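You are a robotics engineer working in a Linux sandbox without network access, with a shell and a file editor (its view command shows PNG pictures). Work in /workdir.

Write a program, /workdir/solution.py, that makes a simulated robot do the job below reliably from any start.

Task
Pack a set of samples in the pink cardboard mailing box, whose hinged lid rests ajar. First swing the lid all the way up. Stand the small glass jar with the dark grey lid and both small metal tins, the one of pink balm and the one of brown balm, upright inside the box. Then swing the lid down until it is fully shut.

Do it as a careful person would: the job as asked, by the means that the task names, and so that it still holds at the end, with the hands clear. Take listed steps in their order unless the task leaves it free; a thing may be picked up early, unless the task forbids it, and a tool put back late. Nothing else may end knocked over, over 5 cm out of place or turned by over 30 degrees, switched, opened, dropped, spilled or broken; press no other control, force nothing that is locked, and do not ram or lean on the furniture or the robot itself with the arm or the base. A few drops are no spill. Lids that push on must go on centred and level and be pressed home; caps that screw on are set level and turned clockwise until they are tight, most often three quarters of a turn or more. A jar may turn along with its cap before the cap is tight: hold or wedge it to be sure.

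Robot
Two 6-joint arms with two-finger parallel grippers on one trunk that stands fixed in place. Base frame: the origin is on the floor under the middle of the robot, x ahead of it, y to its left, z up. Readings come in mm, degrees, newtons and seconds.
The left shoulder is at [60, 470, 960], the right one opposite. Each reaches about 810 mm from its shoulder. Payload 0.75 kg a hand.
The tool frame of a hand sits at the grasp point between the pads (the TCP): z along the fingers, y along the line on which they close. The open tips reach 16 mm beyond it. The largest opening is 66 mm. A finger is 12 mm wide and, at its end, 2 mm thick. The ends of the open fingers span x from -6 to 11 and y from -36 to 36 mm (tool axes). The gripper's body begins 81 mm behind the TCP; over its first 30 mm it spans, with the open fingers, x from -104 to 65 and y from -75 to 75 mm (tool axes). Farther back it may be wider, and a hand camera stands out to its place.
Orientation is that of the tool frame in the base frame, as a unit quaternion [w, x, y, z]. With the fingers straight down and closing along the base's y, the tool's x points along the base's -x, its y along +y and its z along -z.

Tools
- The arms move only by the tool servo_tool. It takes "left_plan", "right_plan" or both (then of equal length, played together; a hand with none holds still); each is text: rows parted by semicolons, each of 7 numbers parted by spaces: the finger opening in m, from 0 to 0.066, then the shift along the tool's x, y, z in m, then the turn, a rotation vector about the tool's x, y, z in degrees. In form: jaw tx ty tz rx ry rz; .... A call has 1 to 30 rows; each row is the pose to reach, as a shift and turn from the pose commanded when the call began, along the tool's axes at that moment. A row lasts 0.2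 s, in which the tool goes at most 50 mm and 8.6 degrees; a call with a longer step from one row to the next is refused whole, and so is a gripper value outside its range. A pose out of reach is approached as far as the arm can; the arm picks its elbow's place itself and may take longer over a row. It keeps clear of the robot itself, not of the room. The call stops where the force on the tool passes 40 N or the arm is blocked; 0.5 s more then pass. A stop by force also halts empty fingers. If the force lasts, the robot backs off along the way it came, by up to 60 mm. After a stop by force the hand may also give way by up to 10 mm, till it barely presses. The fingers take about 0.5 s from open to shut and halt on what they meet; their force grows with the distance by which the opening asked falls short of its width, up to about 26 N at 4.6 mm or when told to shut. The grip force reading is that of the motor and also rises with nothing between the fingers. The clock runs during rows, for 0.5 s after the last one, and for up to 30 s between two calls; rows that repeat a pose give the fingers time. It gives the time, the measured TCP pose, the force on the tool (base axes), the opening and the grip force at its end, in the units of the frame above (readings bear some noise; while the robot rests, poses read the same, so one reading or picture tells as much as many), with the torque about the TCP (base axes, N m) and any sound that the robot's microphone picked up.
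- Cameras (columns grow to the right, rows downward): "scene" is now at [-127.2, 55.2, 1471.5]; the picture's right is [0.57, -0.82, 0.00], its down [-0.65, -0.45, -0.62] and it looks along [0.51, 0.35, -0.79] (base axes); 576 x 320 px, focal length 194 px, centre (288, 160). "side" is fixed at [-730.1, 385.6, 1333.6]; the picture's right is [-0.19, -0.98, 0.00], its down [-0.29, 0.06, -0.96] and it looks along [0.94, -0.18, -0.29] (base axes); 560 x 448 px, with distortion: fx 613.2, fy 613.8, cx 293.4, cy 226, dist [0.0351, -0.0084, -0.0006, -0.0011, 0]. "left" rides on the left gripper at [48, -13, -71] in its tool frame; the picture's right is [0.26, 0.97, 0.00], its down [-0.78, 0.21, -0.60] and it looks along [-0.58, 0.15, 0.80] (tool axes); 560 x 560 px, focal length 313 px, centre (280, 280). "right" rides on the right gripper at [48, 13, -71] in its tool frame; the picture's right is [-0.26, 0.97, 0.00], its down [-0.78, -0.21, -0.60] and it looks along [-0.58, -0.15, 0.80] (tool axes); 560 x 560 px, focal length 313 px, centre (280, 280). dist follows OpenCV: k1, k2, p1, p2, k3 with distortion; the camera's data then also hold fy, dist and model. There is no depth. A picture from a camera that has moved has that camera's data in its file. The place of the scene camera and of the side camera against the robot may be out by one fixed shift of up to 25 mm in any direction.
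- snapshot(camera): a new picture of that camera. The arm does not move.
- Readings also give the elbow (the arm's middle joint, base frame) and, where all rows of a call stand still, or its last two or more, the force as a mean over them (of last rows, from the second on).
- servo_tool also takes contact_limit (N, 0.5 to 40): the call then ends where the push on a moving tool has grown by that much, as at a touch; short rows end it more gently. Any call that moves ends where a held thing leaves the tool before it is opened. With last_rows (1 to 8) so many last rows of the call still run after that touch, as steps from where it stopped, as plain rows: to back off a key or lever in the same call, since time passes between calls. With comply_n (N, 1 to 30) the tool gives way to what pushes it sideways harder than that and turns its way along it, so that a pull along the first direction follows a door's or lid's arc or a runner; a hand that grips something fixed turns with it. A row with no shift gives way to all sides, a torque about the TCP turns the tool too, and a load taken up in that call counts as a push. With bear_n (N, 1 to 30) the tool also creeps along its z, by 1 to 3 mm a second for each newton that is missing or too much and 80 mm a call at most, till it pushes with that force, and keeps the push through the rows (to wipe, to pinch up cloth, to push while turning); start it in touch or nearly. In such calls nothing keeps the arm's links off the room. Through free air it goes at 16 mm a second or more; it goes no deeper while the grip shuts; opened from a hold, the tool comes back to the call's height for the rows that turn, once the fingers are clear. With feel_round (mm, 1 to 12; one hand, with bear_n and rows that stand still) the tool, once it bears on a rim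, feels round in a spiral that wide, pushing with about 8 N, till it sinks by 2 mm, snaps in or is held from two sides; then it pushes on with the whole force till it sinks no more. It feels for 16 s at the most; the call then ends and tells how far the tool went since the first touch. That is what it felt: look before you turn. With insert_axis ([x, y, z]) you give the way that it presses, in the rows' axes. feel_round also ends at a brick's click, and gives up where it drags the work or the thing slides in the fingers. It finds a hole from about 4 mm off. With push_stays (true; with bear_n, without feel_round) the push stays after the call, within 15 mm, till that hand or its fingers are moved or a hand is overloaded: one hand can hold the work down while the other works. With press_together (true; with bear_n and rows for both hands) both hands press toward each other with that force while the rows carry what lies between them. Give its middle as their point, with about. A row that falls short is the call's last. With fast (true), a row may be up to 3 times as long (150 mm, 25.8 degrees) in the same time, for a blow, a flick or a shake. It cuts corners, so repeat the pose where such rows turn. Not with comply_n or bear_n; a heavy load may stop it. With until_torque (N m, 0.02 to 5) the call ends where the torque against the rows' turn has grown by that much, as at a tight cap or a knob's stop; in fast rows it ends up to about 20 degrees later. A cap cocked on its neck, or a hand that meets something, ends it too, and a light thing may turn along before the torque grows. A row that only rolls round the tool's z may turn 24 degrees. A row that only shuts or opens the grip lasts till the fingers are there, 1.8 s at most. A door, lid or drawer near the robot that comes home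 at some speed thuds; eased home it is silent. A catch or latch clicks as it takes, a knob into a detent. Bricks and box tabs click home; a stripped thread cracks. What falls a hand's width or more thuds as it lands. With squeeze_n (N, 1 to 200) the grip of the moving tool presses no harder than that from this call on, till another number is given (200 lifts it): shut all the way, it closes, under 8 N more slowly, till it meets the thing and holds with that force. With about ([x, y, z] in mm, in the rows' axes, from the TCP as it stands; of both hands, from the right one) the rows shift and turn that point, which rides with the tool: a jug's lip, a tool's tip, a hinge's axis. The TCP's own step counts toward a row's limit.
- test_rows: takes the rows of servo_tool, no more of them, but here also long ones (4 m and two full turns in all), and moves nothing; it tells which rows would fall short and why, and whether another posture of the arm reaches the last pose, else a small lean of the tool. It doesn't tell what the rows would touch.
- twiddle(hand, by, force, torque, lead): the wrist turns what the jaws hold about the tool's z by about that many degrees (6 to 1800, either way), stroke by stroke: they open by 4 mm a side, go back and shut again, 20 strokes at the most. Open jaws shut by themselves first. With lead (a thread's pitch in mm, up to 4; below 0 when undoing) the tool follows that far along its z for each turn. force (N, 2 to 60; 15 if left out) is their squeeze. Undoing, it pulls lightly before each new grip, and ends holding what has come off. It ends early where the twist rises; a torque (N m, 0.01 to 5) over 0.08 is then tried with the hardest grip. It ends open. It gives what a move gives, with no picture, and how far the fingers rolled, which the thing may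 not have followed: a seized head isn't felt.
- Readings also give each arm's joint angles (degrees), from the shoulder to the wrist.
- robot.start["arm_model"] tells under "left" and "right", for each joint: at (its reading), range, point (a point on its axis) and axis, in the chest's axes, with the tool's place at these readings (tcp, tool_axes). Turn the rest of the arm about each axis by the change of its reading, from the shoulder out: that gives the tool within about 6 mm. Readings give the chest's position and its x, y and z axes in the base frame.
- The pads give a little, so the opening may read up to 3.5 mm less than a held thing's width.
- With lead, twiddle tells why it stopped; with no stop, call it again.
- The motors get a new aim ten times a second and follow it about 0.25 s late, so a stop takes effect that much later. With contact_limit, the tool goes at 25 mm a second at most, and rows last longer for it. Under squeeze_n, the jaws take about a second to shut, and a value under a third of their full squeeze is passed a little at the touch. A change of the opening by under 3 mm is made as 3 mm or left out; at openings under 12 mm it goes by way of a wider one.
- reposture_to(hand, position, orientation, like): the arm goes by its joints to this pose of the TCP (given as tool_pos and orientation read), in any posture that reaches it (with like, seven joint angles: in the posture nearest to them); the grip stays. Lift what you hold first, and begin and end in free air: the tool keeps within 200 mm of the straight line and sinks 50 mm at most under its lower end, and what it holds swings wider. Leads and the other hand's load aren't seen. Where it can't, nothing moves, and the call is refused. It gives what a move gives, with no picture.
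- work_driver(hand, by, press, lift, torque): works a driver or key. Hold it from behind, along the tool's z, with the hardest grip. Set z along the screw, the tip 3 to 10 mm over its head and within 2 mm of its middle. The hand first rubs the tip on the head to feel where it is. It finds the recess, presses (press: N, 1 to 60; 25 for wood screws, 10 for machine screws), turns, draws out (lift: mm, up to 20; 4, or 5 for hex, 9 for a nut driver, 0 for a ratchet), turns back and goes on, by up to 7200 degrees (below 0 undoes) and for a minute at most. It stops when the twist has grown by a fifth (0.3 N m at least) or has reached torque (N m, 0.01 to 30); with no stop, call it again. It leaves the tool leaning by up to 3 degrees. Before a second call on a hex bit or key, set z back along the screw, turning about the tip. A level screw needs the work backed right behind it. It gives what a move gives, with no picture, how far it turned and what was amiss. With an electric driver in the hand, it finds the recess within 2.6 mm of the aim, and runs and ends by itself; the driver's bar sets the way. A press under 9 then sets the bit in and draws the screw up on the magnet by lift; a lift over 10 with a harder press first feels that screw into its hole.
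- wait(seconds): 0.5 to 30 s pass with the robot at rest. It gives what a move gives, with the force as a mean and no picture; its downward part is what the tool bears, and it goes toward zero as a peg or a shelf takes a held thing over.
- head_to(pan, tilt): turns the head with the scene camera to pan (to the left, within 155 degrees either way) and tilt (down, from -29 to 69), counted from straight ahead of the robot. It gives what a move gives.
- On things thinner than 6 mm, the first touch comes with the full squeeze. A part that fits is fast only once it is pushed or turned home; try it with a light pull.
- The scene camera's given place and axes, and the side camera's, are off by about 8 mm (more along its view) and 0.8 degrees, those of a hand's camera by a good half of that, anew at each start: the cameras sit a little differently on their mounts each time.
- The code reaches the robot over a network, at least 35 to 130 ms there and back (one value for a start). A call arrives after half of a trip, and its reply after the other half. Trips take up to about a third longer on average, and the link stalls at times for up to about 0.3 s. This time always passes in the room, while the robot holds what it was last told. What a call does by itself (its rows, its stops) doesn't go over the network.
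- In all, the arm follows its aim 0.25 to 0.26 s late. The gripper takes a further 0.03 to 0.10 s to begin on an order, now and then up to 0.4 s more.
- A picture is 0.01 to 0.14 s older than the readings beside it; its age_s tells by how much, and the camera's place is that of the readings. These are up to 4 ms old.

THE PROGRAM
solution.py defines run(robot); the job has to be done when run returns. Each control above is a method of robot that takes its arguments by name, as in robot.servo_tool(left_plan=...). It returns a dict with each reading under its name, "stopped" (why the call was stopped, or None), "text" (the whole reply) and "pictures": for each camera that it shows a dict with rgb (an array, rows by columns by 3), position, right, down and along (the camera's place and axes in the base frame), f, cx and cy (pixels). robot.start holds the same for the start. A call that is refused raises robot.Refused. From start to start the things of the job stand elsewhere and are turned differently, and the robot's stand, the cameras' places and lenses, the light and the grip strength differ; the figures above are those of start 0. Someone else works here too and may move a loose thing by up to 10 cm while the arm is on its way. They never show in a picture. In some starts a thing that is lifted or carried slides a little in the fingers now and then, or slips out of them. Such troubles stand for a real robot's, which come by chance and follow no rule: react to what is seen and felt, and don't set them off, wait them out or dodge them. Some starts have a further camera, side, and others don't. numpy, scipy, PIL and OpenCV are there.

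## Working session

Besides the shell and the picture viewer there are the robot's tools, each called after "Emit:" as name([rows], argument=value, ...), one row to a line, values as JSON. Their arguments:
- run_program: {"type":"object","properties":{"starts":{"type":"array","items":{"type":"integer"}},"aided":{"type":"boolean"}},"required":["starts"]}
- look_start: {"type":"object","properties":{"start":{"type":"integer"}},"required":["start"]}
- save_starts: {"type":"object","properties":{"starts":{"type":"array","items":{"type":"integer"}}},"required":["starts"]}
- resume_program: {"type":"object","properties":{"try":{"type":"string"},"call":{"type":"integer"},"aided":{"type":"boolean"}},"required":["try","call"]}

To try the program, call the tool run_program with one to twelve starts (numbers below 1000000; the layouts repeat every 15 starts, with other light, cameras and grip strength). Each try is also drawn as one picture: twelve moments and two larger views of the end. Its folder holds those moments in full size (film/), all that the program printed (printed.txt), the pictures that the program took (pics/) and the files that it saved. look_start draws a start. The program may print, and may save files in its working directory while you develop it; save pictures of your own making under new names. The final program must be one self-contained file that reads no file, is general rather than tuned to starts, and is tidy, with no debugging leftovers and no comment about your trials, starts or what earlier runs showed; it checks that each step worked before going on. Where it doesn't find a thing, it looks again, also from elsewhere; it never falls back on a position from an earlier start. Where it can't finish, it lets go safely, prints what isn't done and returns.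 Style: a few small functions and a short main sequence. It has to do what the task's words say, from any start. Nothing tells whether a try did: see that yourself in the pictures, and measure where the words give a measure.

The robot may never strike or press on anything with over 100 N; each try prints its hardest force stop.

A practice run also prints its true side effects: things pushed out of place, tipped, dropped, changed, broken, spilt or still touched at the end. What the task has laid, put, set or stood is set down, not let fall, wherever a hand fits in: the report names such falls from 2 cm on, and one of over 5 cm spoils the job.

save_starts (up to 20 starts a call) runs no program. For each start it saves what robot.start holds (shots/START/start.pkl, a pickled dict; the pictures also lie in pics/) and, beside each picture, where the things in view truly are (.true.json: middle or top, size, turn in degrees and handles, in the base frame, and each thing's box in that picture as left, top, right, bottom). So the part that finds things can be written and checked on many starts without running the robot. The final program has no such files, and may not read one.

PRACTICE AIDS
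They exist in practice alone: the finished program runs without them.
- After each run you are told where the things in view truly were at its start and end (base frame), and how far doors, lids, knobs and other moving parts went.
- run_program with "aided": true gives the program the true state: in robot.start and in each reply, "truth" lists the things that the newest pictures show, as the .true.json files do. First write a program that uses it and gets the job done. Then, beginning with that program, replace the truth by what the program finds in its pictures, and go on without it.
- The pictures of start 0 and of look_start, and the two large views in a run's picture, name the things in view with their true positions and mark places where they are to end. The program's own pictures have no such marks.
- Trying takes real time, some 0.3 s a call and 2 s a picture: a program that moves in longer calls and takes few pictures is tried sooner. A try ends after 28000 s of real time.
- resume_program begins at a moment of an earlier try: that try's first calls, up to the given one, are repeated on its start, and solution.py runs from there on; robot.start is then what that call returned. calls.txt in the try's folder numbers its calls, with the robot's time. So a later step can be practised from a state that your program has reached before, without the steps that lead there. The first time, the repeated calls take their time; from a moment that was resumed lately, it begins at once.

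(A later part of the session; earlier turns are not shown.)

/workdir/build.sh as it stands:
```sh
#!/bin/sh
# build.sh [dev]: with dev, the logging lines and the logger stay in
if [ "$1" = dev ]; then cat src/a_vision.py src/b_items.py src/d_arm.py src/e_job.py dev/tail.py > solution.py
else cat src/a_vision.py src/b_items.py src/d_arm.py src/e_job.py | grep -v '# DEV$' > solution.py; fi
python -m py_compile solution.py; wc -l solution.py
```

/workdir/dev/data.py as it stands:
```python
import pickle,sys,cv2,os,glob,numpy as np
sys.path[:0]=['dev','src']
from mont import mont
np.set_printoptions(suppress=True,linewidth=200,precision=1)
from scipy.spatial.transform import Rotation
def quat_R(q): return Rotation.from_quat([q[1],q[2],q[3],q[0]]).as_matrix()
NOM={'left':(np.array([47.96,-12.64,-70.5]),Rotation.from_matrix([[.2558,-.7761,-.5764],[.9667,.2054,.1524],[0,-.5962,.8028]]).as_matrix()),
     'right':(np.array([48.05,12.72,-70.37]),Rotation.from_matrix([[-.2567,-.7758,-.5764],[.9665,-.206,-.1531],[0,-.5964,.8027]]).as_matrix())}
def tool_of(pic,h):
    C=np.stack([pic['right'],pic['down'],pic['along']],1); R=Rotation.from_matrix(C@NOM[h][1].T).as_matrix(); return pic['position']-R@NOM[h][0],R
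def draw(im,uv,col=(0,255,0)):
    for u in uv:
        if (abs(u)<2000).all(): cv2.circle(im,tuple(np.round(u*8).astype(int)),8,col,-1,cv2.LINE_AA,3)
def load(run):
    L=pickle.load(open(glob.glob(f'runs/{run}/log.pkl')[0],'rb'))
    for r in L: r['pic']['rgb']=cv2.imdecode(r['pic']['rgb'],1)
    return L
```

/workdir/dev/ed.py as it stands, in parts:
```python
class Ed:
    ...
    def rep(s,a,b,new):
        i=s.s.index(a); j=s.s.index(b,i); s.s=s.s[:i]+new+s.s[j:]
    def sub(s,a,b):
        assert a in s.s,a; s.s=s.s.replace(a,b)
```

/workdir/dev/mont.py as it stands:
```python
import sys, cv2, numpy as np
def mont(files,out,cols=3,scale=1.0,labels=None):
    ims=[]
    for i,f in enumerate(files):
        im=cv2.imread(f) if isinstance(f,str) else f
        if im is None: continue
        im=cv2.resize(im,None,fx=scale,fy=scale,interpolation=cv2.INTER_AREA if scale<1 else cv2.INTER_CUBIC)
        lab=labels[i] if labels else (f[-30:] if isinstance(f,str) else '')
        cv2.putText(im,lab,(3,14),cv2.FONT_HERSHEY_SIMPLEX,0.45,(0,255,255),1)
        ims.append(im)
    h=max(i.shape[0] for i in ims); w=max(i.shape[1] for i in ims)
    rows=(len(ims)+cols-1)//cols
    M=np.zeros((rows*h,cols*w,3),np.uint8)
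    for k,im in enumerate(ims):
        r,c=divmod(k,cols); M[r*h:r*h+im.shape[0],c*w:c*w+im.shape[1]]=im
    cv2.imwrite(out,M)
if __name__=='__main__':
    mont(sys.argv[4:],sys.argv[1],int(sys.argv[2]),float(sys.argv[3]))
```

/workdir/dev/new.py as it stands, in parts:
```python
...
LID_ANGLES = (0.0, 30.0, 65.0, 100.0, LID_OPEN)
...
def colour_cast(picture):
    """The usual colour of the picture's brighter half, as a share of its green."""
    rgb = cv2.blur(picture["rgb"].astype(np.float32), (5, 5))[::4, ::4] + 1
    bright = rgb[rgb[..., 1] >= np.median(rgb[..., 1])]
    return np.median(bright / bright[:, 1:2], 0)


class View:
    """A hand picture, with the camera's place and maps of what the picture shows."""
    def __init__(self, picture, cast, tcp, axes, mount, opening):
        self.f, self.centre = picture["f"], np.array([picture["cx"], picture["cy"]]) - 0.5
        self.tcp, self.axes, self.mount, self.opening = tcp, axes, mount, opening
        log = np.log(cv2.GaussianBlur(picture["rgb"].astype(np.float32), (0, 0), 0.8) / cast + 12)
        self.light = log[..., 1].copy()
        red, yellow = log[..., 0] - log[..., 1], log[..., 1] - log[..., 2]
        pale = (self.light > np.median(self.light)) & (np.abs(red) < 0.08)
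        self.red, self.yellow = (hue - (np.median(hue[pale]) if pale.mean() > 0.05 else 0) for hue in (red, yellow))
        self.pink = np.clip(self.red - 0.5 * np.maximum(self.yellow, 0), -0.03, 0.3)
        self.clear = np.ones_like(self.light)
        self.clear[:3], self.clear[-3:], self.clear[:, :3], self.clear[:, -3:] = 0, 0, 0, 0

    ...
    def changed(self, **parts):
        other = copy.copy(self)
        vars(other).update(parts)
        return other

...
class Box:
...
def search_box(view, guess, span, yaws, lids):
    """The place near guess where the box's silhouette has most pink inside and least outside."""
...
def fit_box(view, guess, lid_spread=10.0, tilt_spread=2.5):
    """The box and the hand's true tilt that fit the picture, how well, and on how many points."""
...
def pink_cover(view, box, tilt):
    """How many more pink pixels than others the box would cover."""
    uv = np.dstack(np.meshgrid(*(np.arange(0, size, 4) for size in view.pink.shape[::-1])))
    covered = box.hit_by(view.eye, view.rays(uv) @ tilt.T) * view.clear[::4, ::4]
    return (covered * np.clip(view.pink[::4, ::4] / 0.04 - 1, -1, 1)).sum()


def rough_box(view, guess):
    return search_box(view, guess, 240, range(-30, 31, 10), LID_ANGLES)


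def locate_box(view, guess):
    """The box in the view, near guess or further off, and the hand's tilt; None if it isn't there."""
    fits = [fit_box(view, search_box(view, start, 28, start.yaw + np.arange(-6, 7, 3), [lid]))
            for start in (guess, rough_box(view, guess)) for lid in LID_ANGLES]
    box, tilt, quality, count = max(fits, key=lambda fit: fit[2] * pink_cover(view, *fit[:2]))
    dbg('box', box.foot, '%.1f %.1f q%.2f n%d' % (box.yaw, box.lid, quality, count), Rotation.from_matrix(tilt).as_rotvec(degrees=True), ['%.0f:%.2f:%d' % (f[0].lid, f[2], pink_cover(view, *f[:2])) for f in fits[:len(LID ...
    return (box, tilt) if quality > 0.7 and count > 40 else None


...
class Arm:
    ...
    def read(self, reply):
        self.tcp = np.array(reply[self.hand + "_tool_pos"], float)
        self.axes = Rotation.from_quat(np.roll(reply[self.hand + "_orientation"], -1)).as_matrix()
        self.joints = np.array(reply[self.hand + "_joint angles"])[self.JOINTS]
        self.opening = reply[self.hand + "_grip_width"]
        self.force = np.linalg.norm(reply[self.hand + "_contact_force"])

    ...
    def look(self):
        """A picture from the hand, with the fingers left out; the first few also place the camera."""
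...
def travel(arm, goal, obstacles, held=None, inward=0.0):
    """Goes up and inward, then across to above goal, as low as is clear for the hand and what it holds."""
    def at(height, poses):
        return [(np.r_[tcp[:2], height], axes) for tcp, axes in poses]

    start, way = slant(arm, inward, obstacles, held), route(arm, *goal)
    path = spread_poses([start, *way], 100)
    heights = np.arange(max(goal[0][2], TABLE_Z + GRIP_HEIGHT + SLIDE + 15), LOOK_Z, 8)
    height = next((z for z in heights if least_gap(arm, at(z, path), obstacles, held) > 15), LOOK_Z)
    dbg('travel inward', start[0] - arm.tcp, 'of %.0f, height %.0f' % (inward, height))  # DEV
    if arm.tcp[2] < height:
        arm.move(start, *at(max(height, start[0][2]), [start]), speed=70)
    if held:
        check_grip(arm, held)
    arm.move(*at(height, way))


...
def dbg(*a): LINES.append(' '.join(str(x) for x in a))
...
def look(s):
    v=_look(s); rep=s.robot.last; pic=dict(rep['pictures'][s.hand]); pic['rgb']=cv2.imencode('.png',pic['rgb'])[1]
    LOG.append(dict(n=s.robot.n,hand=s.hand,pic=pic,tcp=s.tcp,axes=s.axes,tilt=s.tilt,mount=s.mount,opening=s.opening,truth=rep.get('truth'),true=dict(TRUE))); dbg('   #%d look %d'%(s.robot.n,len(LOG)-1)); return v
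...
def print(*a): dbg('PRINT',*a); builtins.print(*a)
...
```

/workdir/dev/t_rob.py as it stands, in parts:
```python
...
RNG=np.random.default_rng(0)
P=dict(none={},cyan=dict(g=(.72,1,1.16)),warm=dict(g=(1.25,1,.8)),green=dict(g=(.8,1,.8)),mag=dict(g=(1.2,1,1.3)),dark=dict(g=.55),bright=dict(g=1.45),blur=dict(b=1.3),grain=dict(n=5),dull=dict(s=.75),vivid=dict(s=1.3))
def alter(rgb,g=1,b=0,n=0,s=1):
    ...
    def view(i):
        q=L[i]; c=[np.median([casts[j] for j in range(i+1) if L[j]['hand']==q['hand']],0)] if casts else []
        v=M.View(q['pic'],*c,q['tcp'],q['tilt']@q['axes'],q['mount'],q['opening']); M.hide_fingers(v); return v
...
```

```bash
cd /workdir && grep -h "travel inward" runs/038_*/dbg.txt | grep -v "of -\|of 0" | sed 's/travel inward//; s/  */ /g; s/, height.*//' | tr '\n' ';'; echo; grep -B1 "^box" runs/037_start1092/dbg.txt | head -2 | cut -c1-80; cat > /tmp/v.py <<'EOF'
import sys,types
sys.path.insert(0,'dev')
from data import *
M=types.ModuleType('m'); sys.modules['m']=M; exec(open('dev/new.py').read(),M.__dict__)
ims=[];ps=[]
for run,i,g in (('037_start1092',1,1),('037_start1092',1,1.2),('025_start6',1,1.45),('025_start6',30,1.45)):
    L=load(run); q=L[i]; pic=dict(q['pic'],rgb=np.uint8(np.clip(q['pic']['rgb']*float(g),0,255)))
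    v=M.View(pic,M.colour_cast(pic),q['tcp'],q['axes'],q['mount'],66); ims.append(np.ascontiguousarray(pic['rgb'][:400,80:480,::-1])); ps.append(cv2.cvtColor(np.uint8(np.clip((v.pink+.03)*900,0,255))[:400,80:480],cv2.COLOR_GRAY2BGR))
    print(run,g,M.colour_cast(pic).round(2).tolist(),(pic['rgb']>=253).mean((0,1)).round(2).tolist(),np.percentile(pic['rgb'][...,1],[50,90]))
mont(ims+ps,'dev/m1.png',4,0.7)
EOF
python /tmp/v.py
```

```text
 [16.3 0. 30. ] of 16; [25.5 9.2 30. ] of 29; [17.1 0. 30. ] of 17; [18.4 0. 30. ] of 18; [ 9.4 0. 30. ] of 9; [19.3 4.2 60. ] of 22; [10.5 0. 30. ] of 10; [ 5.9 0. 30. ] of 6; [18.1 0. 30. ] of 18; [10.4 0. 60. ] of 10; [13.2 0. 30. ] of 13; [12.9 0. 30. ] of 13; [ 6.4 0. 30. ] of 6;
   #7 look 1
box [387.  323.1 749.7] -2.3 30.2 q0.78 n129 [ 0.1 -0.5  0. ] ['-26:0.77:1389', 
037_start1092 1 [1.0700000524520874, 1.0, 0.8700000047683716] [0.05, 0.03, 0.02] [107. 196.]
037_start1092 1.2 [1.0700000524520874, 1.0, 0.8700000047683716] [0.12, 0.08, 0.05] [128. 235.]
025_start6 1.45 [1.100000023841858, 1.0, 0.8500000238418579] [0.2, 0.14, 0.09] [136. 255.]
025_start6 1.45 [1.0700000524520874, 1.0, 0.8500000238418579] [0.32, 0.18, 0.08] [172. 255.]
```

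View /workdir/dev/m1.png

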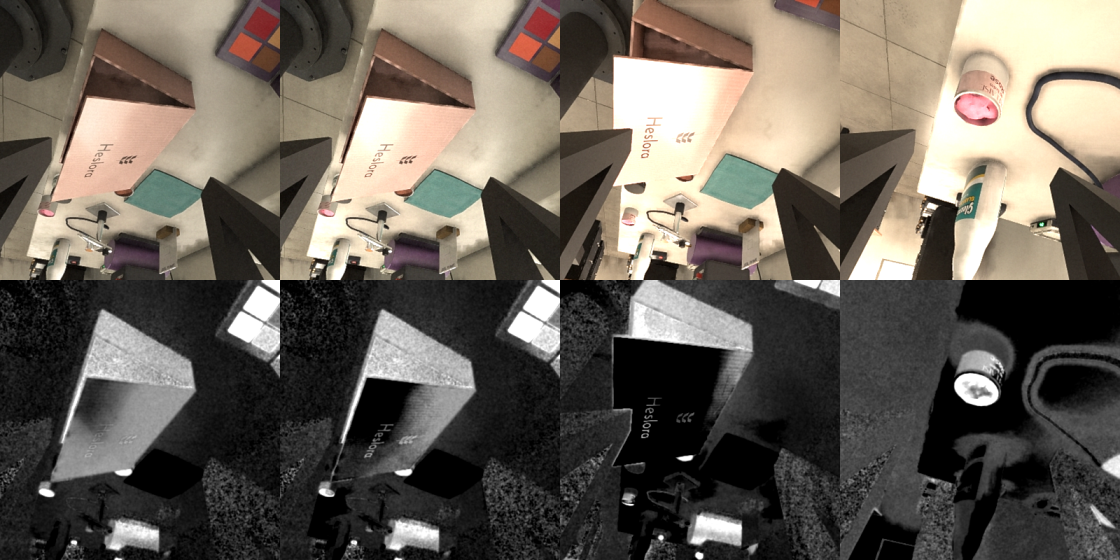

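```bash
cd /workdir && python - <<'EOF'
import sys; sys.path.insert(0,'dev')
from ed import Ed
with Ed('src/a_vision.py') as e:
    e.sub('''        log = np.log(cv2.GaussianBlur(picture["rgb"].astype(np.float32), (0, 0), 0.8) / cast + 12)
''','''        rgb = cv2.GaussianBlur(picture["rgb"].astype(np.float32), (0, 0), 0.8)
        log = np.log(rgb / cast + 12)
''')
    e.sub('''        self.pink = np.clip(self.red - 0.5 * np.maximum(self.yellow, 0), -0.03, 0.3)
''','''        # What is overexposed has lost its colour and may or may not be pink.
        least = np.where(rgb[..., 0] > 250, np.float32(0.05), np.float32(-0.03))
        self.pink = np.clip(self.red - 0.5 * np.maximum(self.yellow, 0), least, 0.3)
''')
EOF
cp dev/new.py dev/old.py; ./build.sh dev; cp solution.py dev/new.py; sed -i 's/bright=dict(g=1.45),/bright=dict(g=1.45),b15=dict(g=1.15),b30=dict(g=1.3),/' dev/t_rob.py
export OMP_NUM_THREADS=1 OPENBLAS_NUM_THREADS=1; B="037_start1092 037_start1079 037_start1034 038_start1092"; for m in old new; do (python dev/t_rob.py dev/$m.py none,b15,b30 $B; python dev/t_rob.py dev/$m.py bright $(cat dev/R.txt); python dev/t_rob.py dev/$m.py warm 025_start6 016_start111 ) > /tmp/r_$m.txt 2>&1 & done; wait; for m in old new; do echo $m; sed 's/|mount.*//' /tmp/r_$m.txt | cut -c1-420; done
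```

```text
1093 solution.py
old
none 26s box n11 miss0 e0.5 q0.96/0.78|re n15 miss0 e0.0 q0.94/0.75|pick n39 miss0 e0.0 q1.00/0.88|packed n18 miss0 e0.0 q1.00/1.00|survey n12 miss0 e0.7 q1.00/1.00
    
b15 26s box n11 miss2 e4.4 q0.89/0.64|re n15 miss0 e2.3 q0.95/0.79|pick n39 miss0 e0.5 q1.00/0.85|packed n18 miss0 e0.0 q1.00/1.00|survey n12 miss0 e1.3 q0.97/0.95
     1079(box1:q0.7) 1034(box50:q0.64)
b30 26s box n11 miss7 e1.6 q0.61/0.26|re n15 miss0 e4.9 q0.91/0.81|pick n39 miss1 e2.2 q1.00/0.00|packed n18 miss0 e0.0 q1.00/1.00|survey n12 miss1 e3.1 q0.96/0.90
     1092(box1:q0.61 pick29:pink @140:99) 1079(box1:q0.46 survey:pink 99 box50:q0.26) 1034(box1:q0.65 box50:q0.31) 1092(box1:q0.61 box60:q0.34)
bright 84s box n36 miss2 e8.0 q0.94/0.19|re n48 miss0 e8.3 q0.95/0.75|pick n159 miss5 e3.1 q1.00/0.00|packed n69 miss0 e0.0 q1.00/1.00|survey n36 miss0 e2.1 q0.97/0.84
     111(pick44:pink @140:99) 124(box57:q0.88:lid3.5) 6(box1:q0.19 pick30:pink @140:99 pick58:pink @140:99 re61:8:q0.99 box120:q0.25) 302(pick27:pink @140:99 pick28:pink @68:99)
warm 16s box n6 miss1 e0.4 q0.90/0.51|re n8 miss0 e4.8 q0.91/0.77|pick n37 miss0 e0.2 q1.00/0.94|packed n15 miss0 e0.0 q1.00/1.00|survey n6 miss0 e0.8 q1.00/1.00
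     6(box1:q0.51)
new
none 27s box n11 miss0 e1.8 q0.96/0.78|re n15 miss0 e0.0 q0.94/0.74|pick n39 miss0 e0.0 q1.00/0.88|packed n18 miss0 e0.0 q1.00/1.00|survey n12 miss0 e0.7 q1.00/1.00
    
b15 26s box n11 miss1 e10.0 q0.82/0.70|re n15 miss0 e2.2 q0.94/0.80|pick n39 miss0 e0.5 q1.00/0.85|packed n18 miss0 e0.0 q1.00/1.00|survey n12 miss0 e1.3 q0.97/0.95
     1079(box50:q0.7) 1092(box60:q0.77:lid14.8)
b30 26s box n11 miss8 e1.4 q0.68/0.48|re n15 miss0 e3.8 q0.89/0.81|pick n39 miss1 e2.2 q1.00/0.00|packed n18 miss0 e0.0 q1.00/1.00|survey n12 miss1 e3.1 q0.96/0.90
     1092(box1:q0.7 pick29:pink @140:99) 1079(box1:q0.63 survey:pink 99 box50:q0.54) 1034(box1:q0.66 box3:q0.7 box50:q0.48) 1092(box1:q0.68 box60:q0.5)
bright 84s box n36 miss2 e29.4 q0.94/0.59|re n48 miss0 e7.9 q0.95/0.75|pick n159 miss5 e3.1 q1.00/0.00|packed n69 miss0 e0.0 q1.00/1.00|survey n36 miss0 e2.1 q0.97/0.84
     111(pick44:pink @140:99) 122(box58:q0.8:lid36.9) 6(box1:q0.59 pick30:pink @140:99 pick58:pink @140:99 re61:8:q0.97 box120:q0.68) 302(pick27:pink @140:99 pick28:pink @68:99) 305(box49:q0.79:lid2.3)
warm 16s box n6 miss0 e4.7 q0.88/0.78|re n8 miss0 e4.6 q0.91/0.77|pick n37 miss0 e0.2 q1.00/0.94|packed n15 miss0 e0.0 q1.00/1.00|survey n6 miss0 e0.8 q1.00/1.00
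    
```

```bash
cd /workdir && python - <<'EOF'
import sys; sys.path.insert(0,'dev')
from ed import Ed
with Ed('src/a_vision.py') as e:
    e.rep('        # What is overexposed','        self.clear = np.ones_like','''        self.pink = np.clip(self.red - 0.5 * np.maximum(self.yellow, 0), -0.03, 0.3)
        self.washed_out = cv2.dilate(np.uint8((rgb[..., 0] > 250) & (self.pink < 0.05)), np.ones((5, 5)))
''')
    e.sub('''def rough_box(view, guess):
    return search_box(view, guess, 240''','''def rough_box(view, guess):
    return search_box(view, guess, 240''')
    e.sub('''    fits = [fit_box(view, search_box(view, start, 28''','''    view = view.changed(clear=view.clear * (1 - view.washed_out))
    fits = [fit_box(view, search_box(view, start, 28''')
EOF
./build.sh dev; cp solution.py dev/new.py
export OMP_NUM_THREADS=1 OPENBLAS_NUM_THREADS=1; B="037_start1092 037_start1079 037_start1034 038_start1092"; python dev/t_rob.py dev/new.py none,b15,b30,bright $B > /tmp/r1.txt 2>&1 & (python dev/t_rob.py dev/new.py bright $(cat dev/R.txt); python dev/t_rob.py dev/new.py warm 025_start6 016_start111 ) > /tmp/r2.txt 2>&1; wait; cat /tmp/r1.txt /tmp/r2.txt | sed 's/|re n.*//' | cut -c1-420
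```

```text
1093 solution.py
none 31s box n11 miss0 e4.2 q0.96/0.78
     1034(box50:q0.96:lid5.6)
b15 34s box n11 miss0 e7.5 q0.96/0.87
    
b30 31s box n11 miss2 e6.3 q1.00/0.89
     1092(box1:q0.89:lid-2.3 pick29:pink @140:99) 1079(survey:pink 99 box50:q1.0) 1092(box1:q0.93:lid-2.1 box60:q1.0)
bright 31s box n11 miss4 e5.6 q1.00/0.91
     1092(re18:6:q1.0 pick29:pink @140:99 pick43:pink @140:99 pick45:pink @24:99) 1079(box1:q1.0 survey:pink 99 pick30:pink @140:99 packed34:1of2 packed49:2of3 box50:q1.0) 1034(rough145 box1:q0.97 re18:17:q0.91 pick30:pink @140:99 packed49:2of3 box50:q1.0) 1092(box1:q0.96:lid-2.6 pick29:pink @140:99 packed59:2of3 box60:q1.0:lid5.2)
bright 101s box n36 miss2 e5.9 q0.97/0.85
     111(pick44:pink @140:99) 124(box1:q0.93:lid-3.3 box57:q1.0:lid3.8) 6(pick30:pink @140:99 pick58:pink @140:99 re61:8:q0.99 box120:q1.0) 302(pick27:pink @140:99 pick28:pink @68:99 box45:q1.0)
warm 18s box n6 miss0 e2.2 q0.91/0.87
    
```

```bash
cd /workdir && python - <<'EOF'
import sys; sys.path.insert(0,'dev')
from ed import Ed
with Ed('src/a_vision.py') as e:
    i=e.s.index('def locate_box'); 
    e.s=e.s[:i]+'''def locate_box(whole, guess):
    """The box in the view, near guess or further off, and the hand's tilt; None if it isn't there.

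    A second try leaves out what glare has bleached."""
    for view in (whole, whole.changed(clear=whole.clear * (1 - whole.glare))):
        fits = [fit_box(view, search_box(view, start, 28, start.yaw + np.arange(-6, 7, 3), [lid]))
                for start in (guess, rough_box(view, guess)) for lid in LID_ANGLES]
        box, tilt, quality, count = max(fits, key=lambda fit: fit[2] * pink_cover(view, *fit[:2]))
        dbg('box', box.foot, '%.1f %.1f q%.2f n%d' % (box.yaw, box.lid, quality, count), Rotation.from_matrix(tilt).as_rotvec(degrees=True), ['%.0f:%.2f:%d' % (f[0].lid, f[2], pink_cover(view, *f[:2])) for f in fits[:len(LID_ANGLES)]])  # DEV
        if quality > 0.7 and count > 40:
            return box, tilt
    return None
'''
    e.sub('self.washed_out =','self.glare =')
EOF
./build.sh dev; cp solution.py dev/new.py; sed -n '/^def colour_cast/,/@property/p' src/a_vision.py
export OMP_NUM_THREADS=1 OPENBLAS_NUM_THREADS=1; B="037_start1092 037_start1079 037_start1034 038_start1092"; python dev/t_rob.py dev/new.py none,b15,b30 $B > /tmp/r1.txt 2>&1 & (python dev/t_rob.py dev/new.py none,warm $(cat dev/R.txt) ) > /tmp/r2.txt 2>&1; wait; cat /tmp/r1.txt /tmp/r2.txt | sed 's/|mount.*//' | cut -c1-300
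```

```text
1097 solution.py
def colour_cast(picture):
    """The usual colour of the picture's brighter half, as a share of its green."""
    rgb = cv2.blur(picture["rgb"].astype(np.float32), (5, 5))[::4, ::4] + 1
    bright = rgb[rgb[..., 1] >= np.median(rgb[..., 1])]
    return np.median(bright / bright[:, 1:2], 0)


class View:
    """A hand picture, with the camera's place and maps of what the picture shows."""

    def __init__(self, picture, cast, tcp, axes, mount, opening):
        self.f, self.centre = picture["f"], np.array([picture["cx"], picture["cy"]]) - 0.5
        self.tcp, self.axes, self.mount, self.opening = tcp, axes, mount, opening
        rgb = cv2.GaussianBlur(picture["rgb"].astype(np.float32), (0, 0), 0.8)
        log = np.log(rgb / cast + 12)
        self.light = log[..., 1].copy()
        red, yellow = log[..., 0] - log[..., 1], log[..., 1] - log[..., 2]
        pale = (self.light > np.median(self.light)) & (np.abs(red) < 0.08)
        self.red, self.yellow = (hue - (np.median(hue[pale]) if pale.mean() > 0.05 else 0) for hue in (red, yellow))
        self.pink = np.clip(self.red - 0.5 * np.maximum(self.yellow, 0), -0.03, 0.3)
        self.glare = cv2.dilate(np.uint8((rgb[..., 0] > 250) & (self.pink < 0.05)), np.ones((5, 5)))
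        self.clear = np.ones_like(self.light)
        self.clear[:3], self.clear[-3:], self.clear[:, :3], self.clear[:, -3:] = 0, 0, 0, 0

    @property
none 31s box n11 miss0 e0.5 q0.96/0.78|re n15 miss0 e0.0 q0.94/0.75|pick n39 miss0 e0.0 q1.00/0.88|packed n18 miss0 e0.0 q1.00/1.00|survey n12 miss0 e0.7 q1.00/1.00
    
b15 31s box n11 miss0 e4.4 q0.93/0.77|re n15 miss0 e2.3 q0.95/0.79|pick n39 miss0 e0.5 q1.00/0.85|packed n18 miss0 e0.0 q1.00/1.00|survey n12 miss0 e1.3 q0.97/0.95
    
b30 36s box n11 miss2 e6.3 q0.94/0.88|re n15 miss0 e4.9 q0.91/0.81|pick n39 miss1 e2.2 q1.00/0.00|packed n18 miss0 e0.0 q1.00/1.00|survey n12 miss1 e3.1 q0.96/0.90
     1092(box1:q0.89:lid-2.3 pick29:pink @140:99) 1079(survey:pink 99 box50:q1.0) 1092(box1:q0.93:lid-2.1 box60:q1.0)
none 97s box n36 miss0 e3.0 q0.97/0.86|re n48 miss0 e7.2 q0.95/0.75|pick n159 miss0 e0.1 q1.00/0.85|packed n69 miss0 e0.0 q1.00/1.00|survey n36 miss0 e0.7 q1.00/1.00
     111(re18:7:q0.96)
warm 97s box n36 miss0 e6.9 q0.97/0.87|re n48 miss0 e4.8 q0.94/0.75|pick n159 miss0 e0.2 q1.00/0.85|packed n69 miss0 e0.0 q1.00/1.00|survey n36 miss0 e0.8 q1.00/1.00
     124(box1:q0.92:lid-2.3)
```

```bash
cd /workdir; cat > dev/t_rough.py <<'EOF'
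import sys,types,json
sys.path.insert(0,'dev')
from data import *
cv2.setNumThreads(1)
M=types.ModuleType('m'); sys.modules['m']=M; exec(open('dev/new.py').read(),M.__dict__)
E=[]
for d in sorted(glob.glob('shots/*'))[int(sys.argv[1])::2]:
    class R:
        start=pickle.load(open(d+'/start.pkl','rb')); Refused=Exception; n=0; last=start
        def snapshot(camera): return R.start
    arm=M.Arm(R,'left'); v=arm.look(); b=M.rough_box(v,M.Box(np.r_[arm.tcp[:2],750],0.,0.))
    T=[t for f in glob.glob(d+'/pics/*.true.json') for t in (lambda j: j if isinstance(j,list) else next(x for x in j.values() if isinstance(x,list)))(json.load(open(f))) if t['name']=='pink mailer'][0]
    c=np.array(T.get('centre') or T['middle']); E.append((round(float(np.linalg.norm((b.foot-c)[:2]))),d[6:],b.yaw,b.lid,arm.mount is arm.given_mount))
E.sort(reverse=True); print(len(E),'median',E[len(E)//2][0],E[:6],'mount not fitted',sum(e[4] for e in E))
EOF
export OMP_NUM_THREADS=1 OPENBLAS_NUM_THREADS=1; python dev/t_rough.py 0 & python dev/t_rough.py 1; wait
```

```text
59 median 19 [(45, '1083', 0, 0.0, False), (42, '1008', 0, 0.0, False), (37, '1068', 0, 0.0, False), (35, '1032', 0, 30.0, False), (34, '1062', 0, 30.0, False), (34, '1021', 0, 0.0, False)] mount not fitted 0
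60 median 17 [(41, '18', 0, 0.0, False), (40, '2', 0, 0.0, False), (39, '1052', 0, 0.0, False), (32, '1046', 0, 0.0, False), (32, '1037', 0, 0.0, False), (31, '1107', -10, 30.0, False)] mount not fitted 0
```

```bash
cd /workdir && ./build.sh && grep -n "dbg\|DEV\|SEEN\|open(\|truth" solution.py; awk 'length>120' solution.py | wc -l; python -m pyflakes solution.py 2>&1 | head -5; cp solution.py dev/sol_039.py; rm -rf dev/src_039; cp -r src dev/src_039; md5sum solution.py
```

```text
1043 solution.py
0
python3.13: No module named pyflakes
8ed55bd6453d08005e1d4702f0c85d70  solution.py
```

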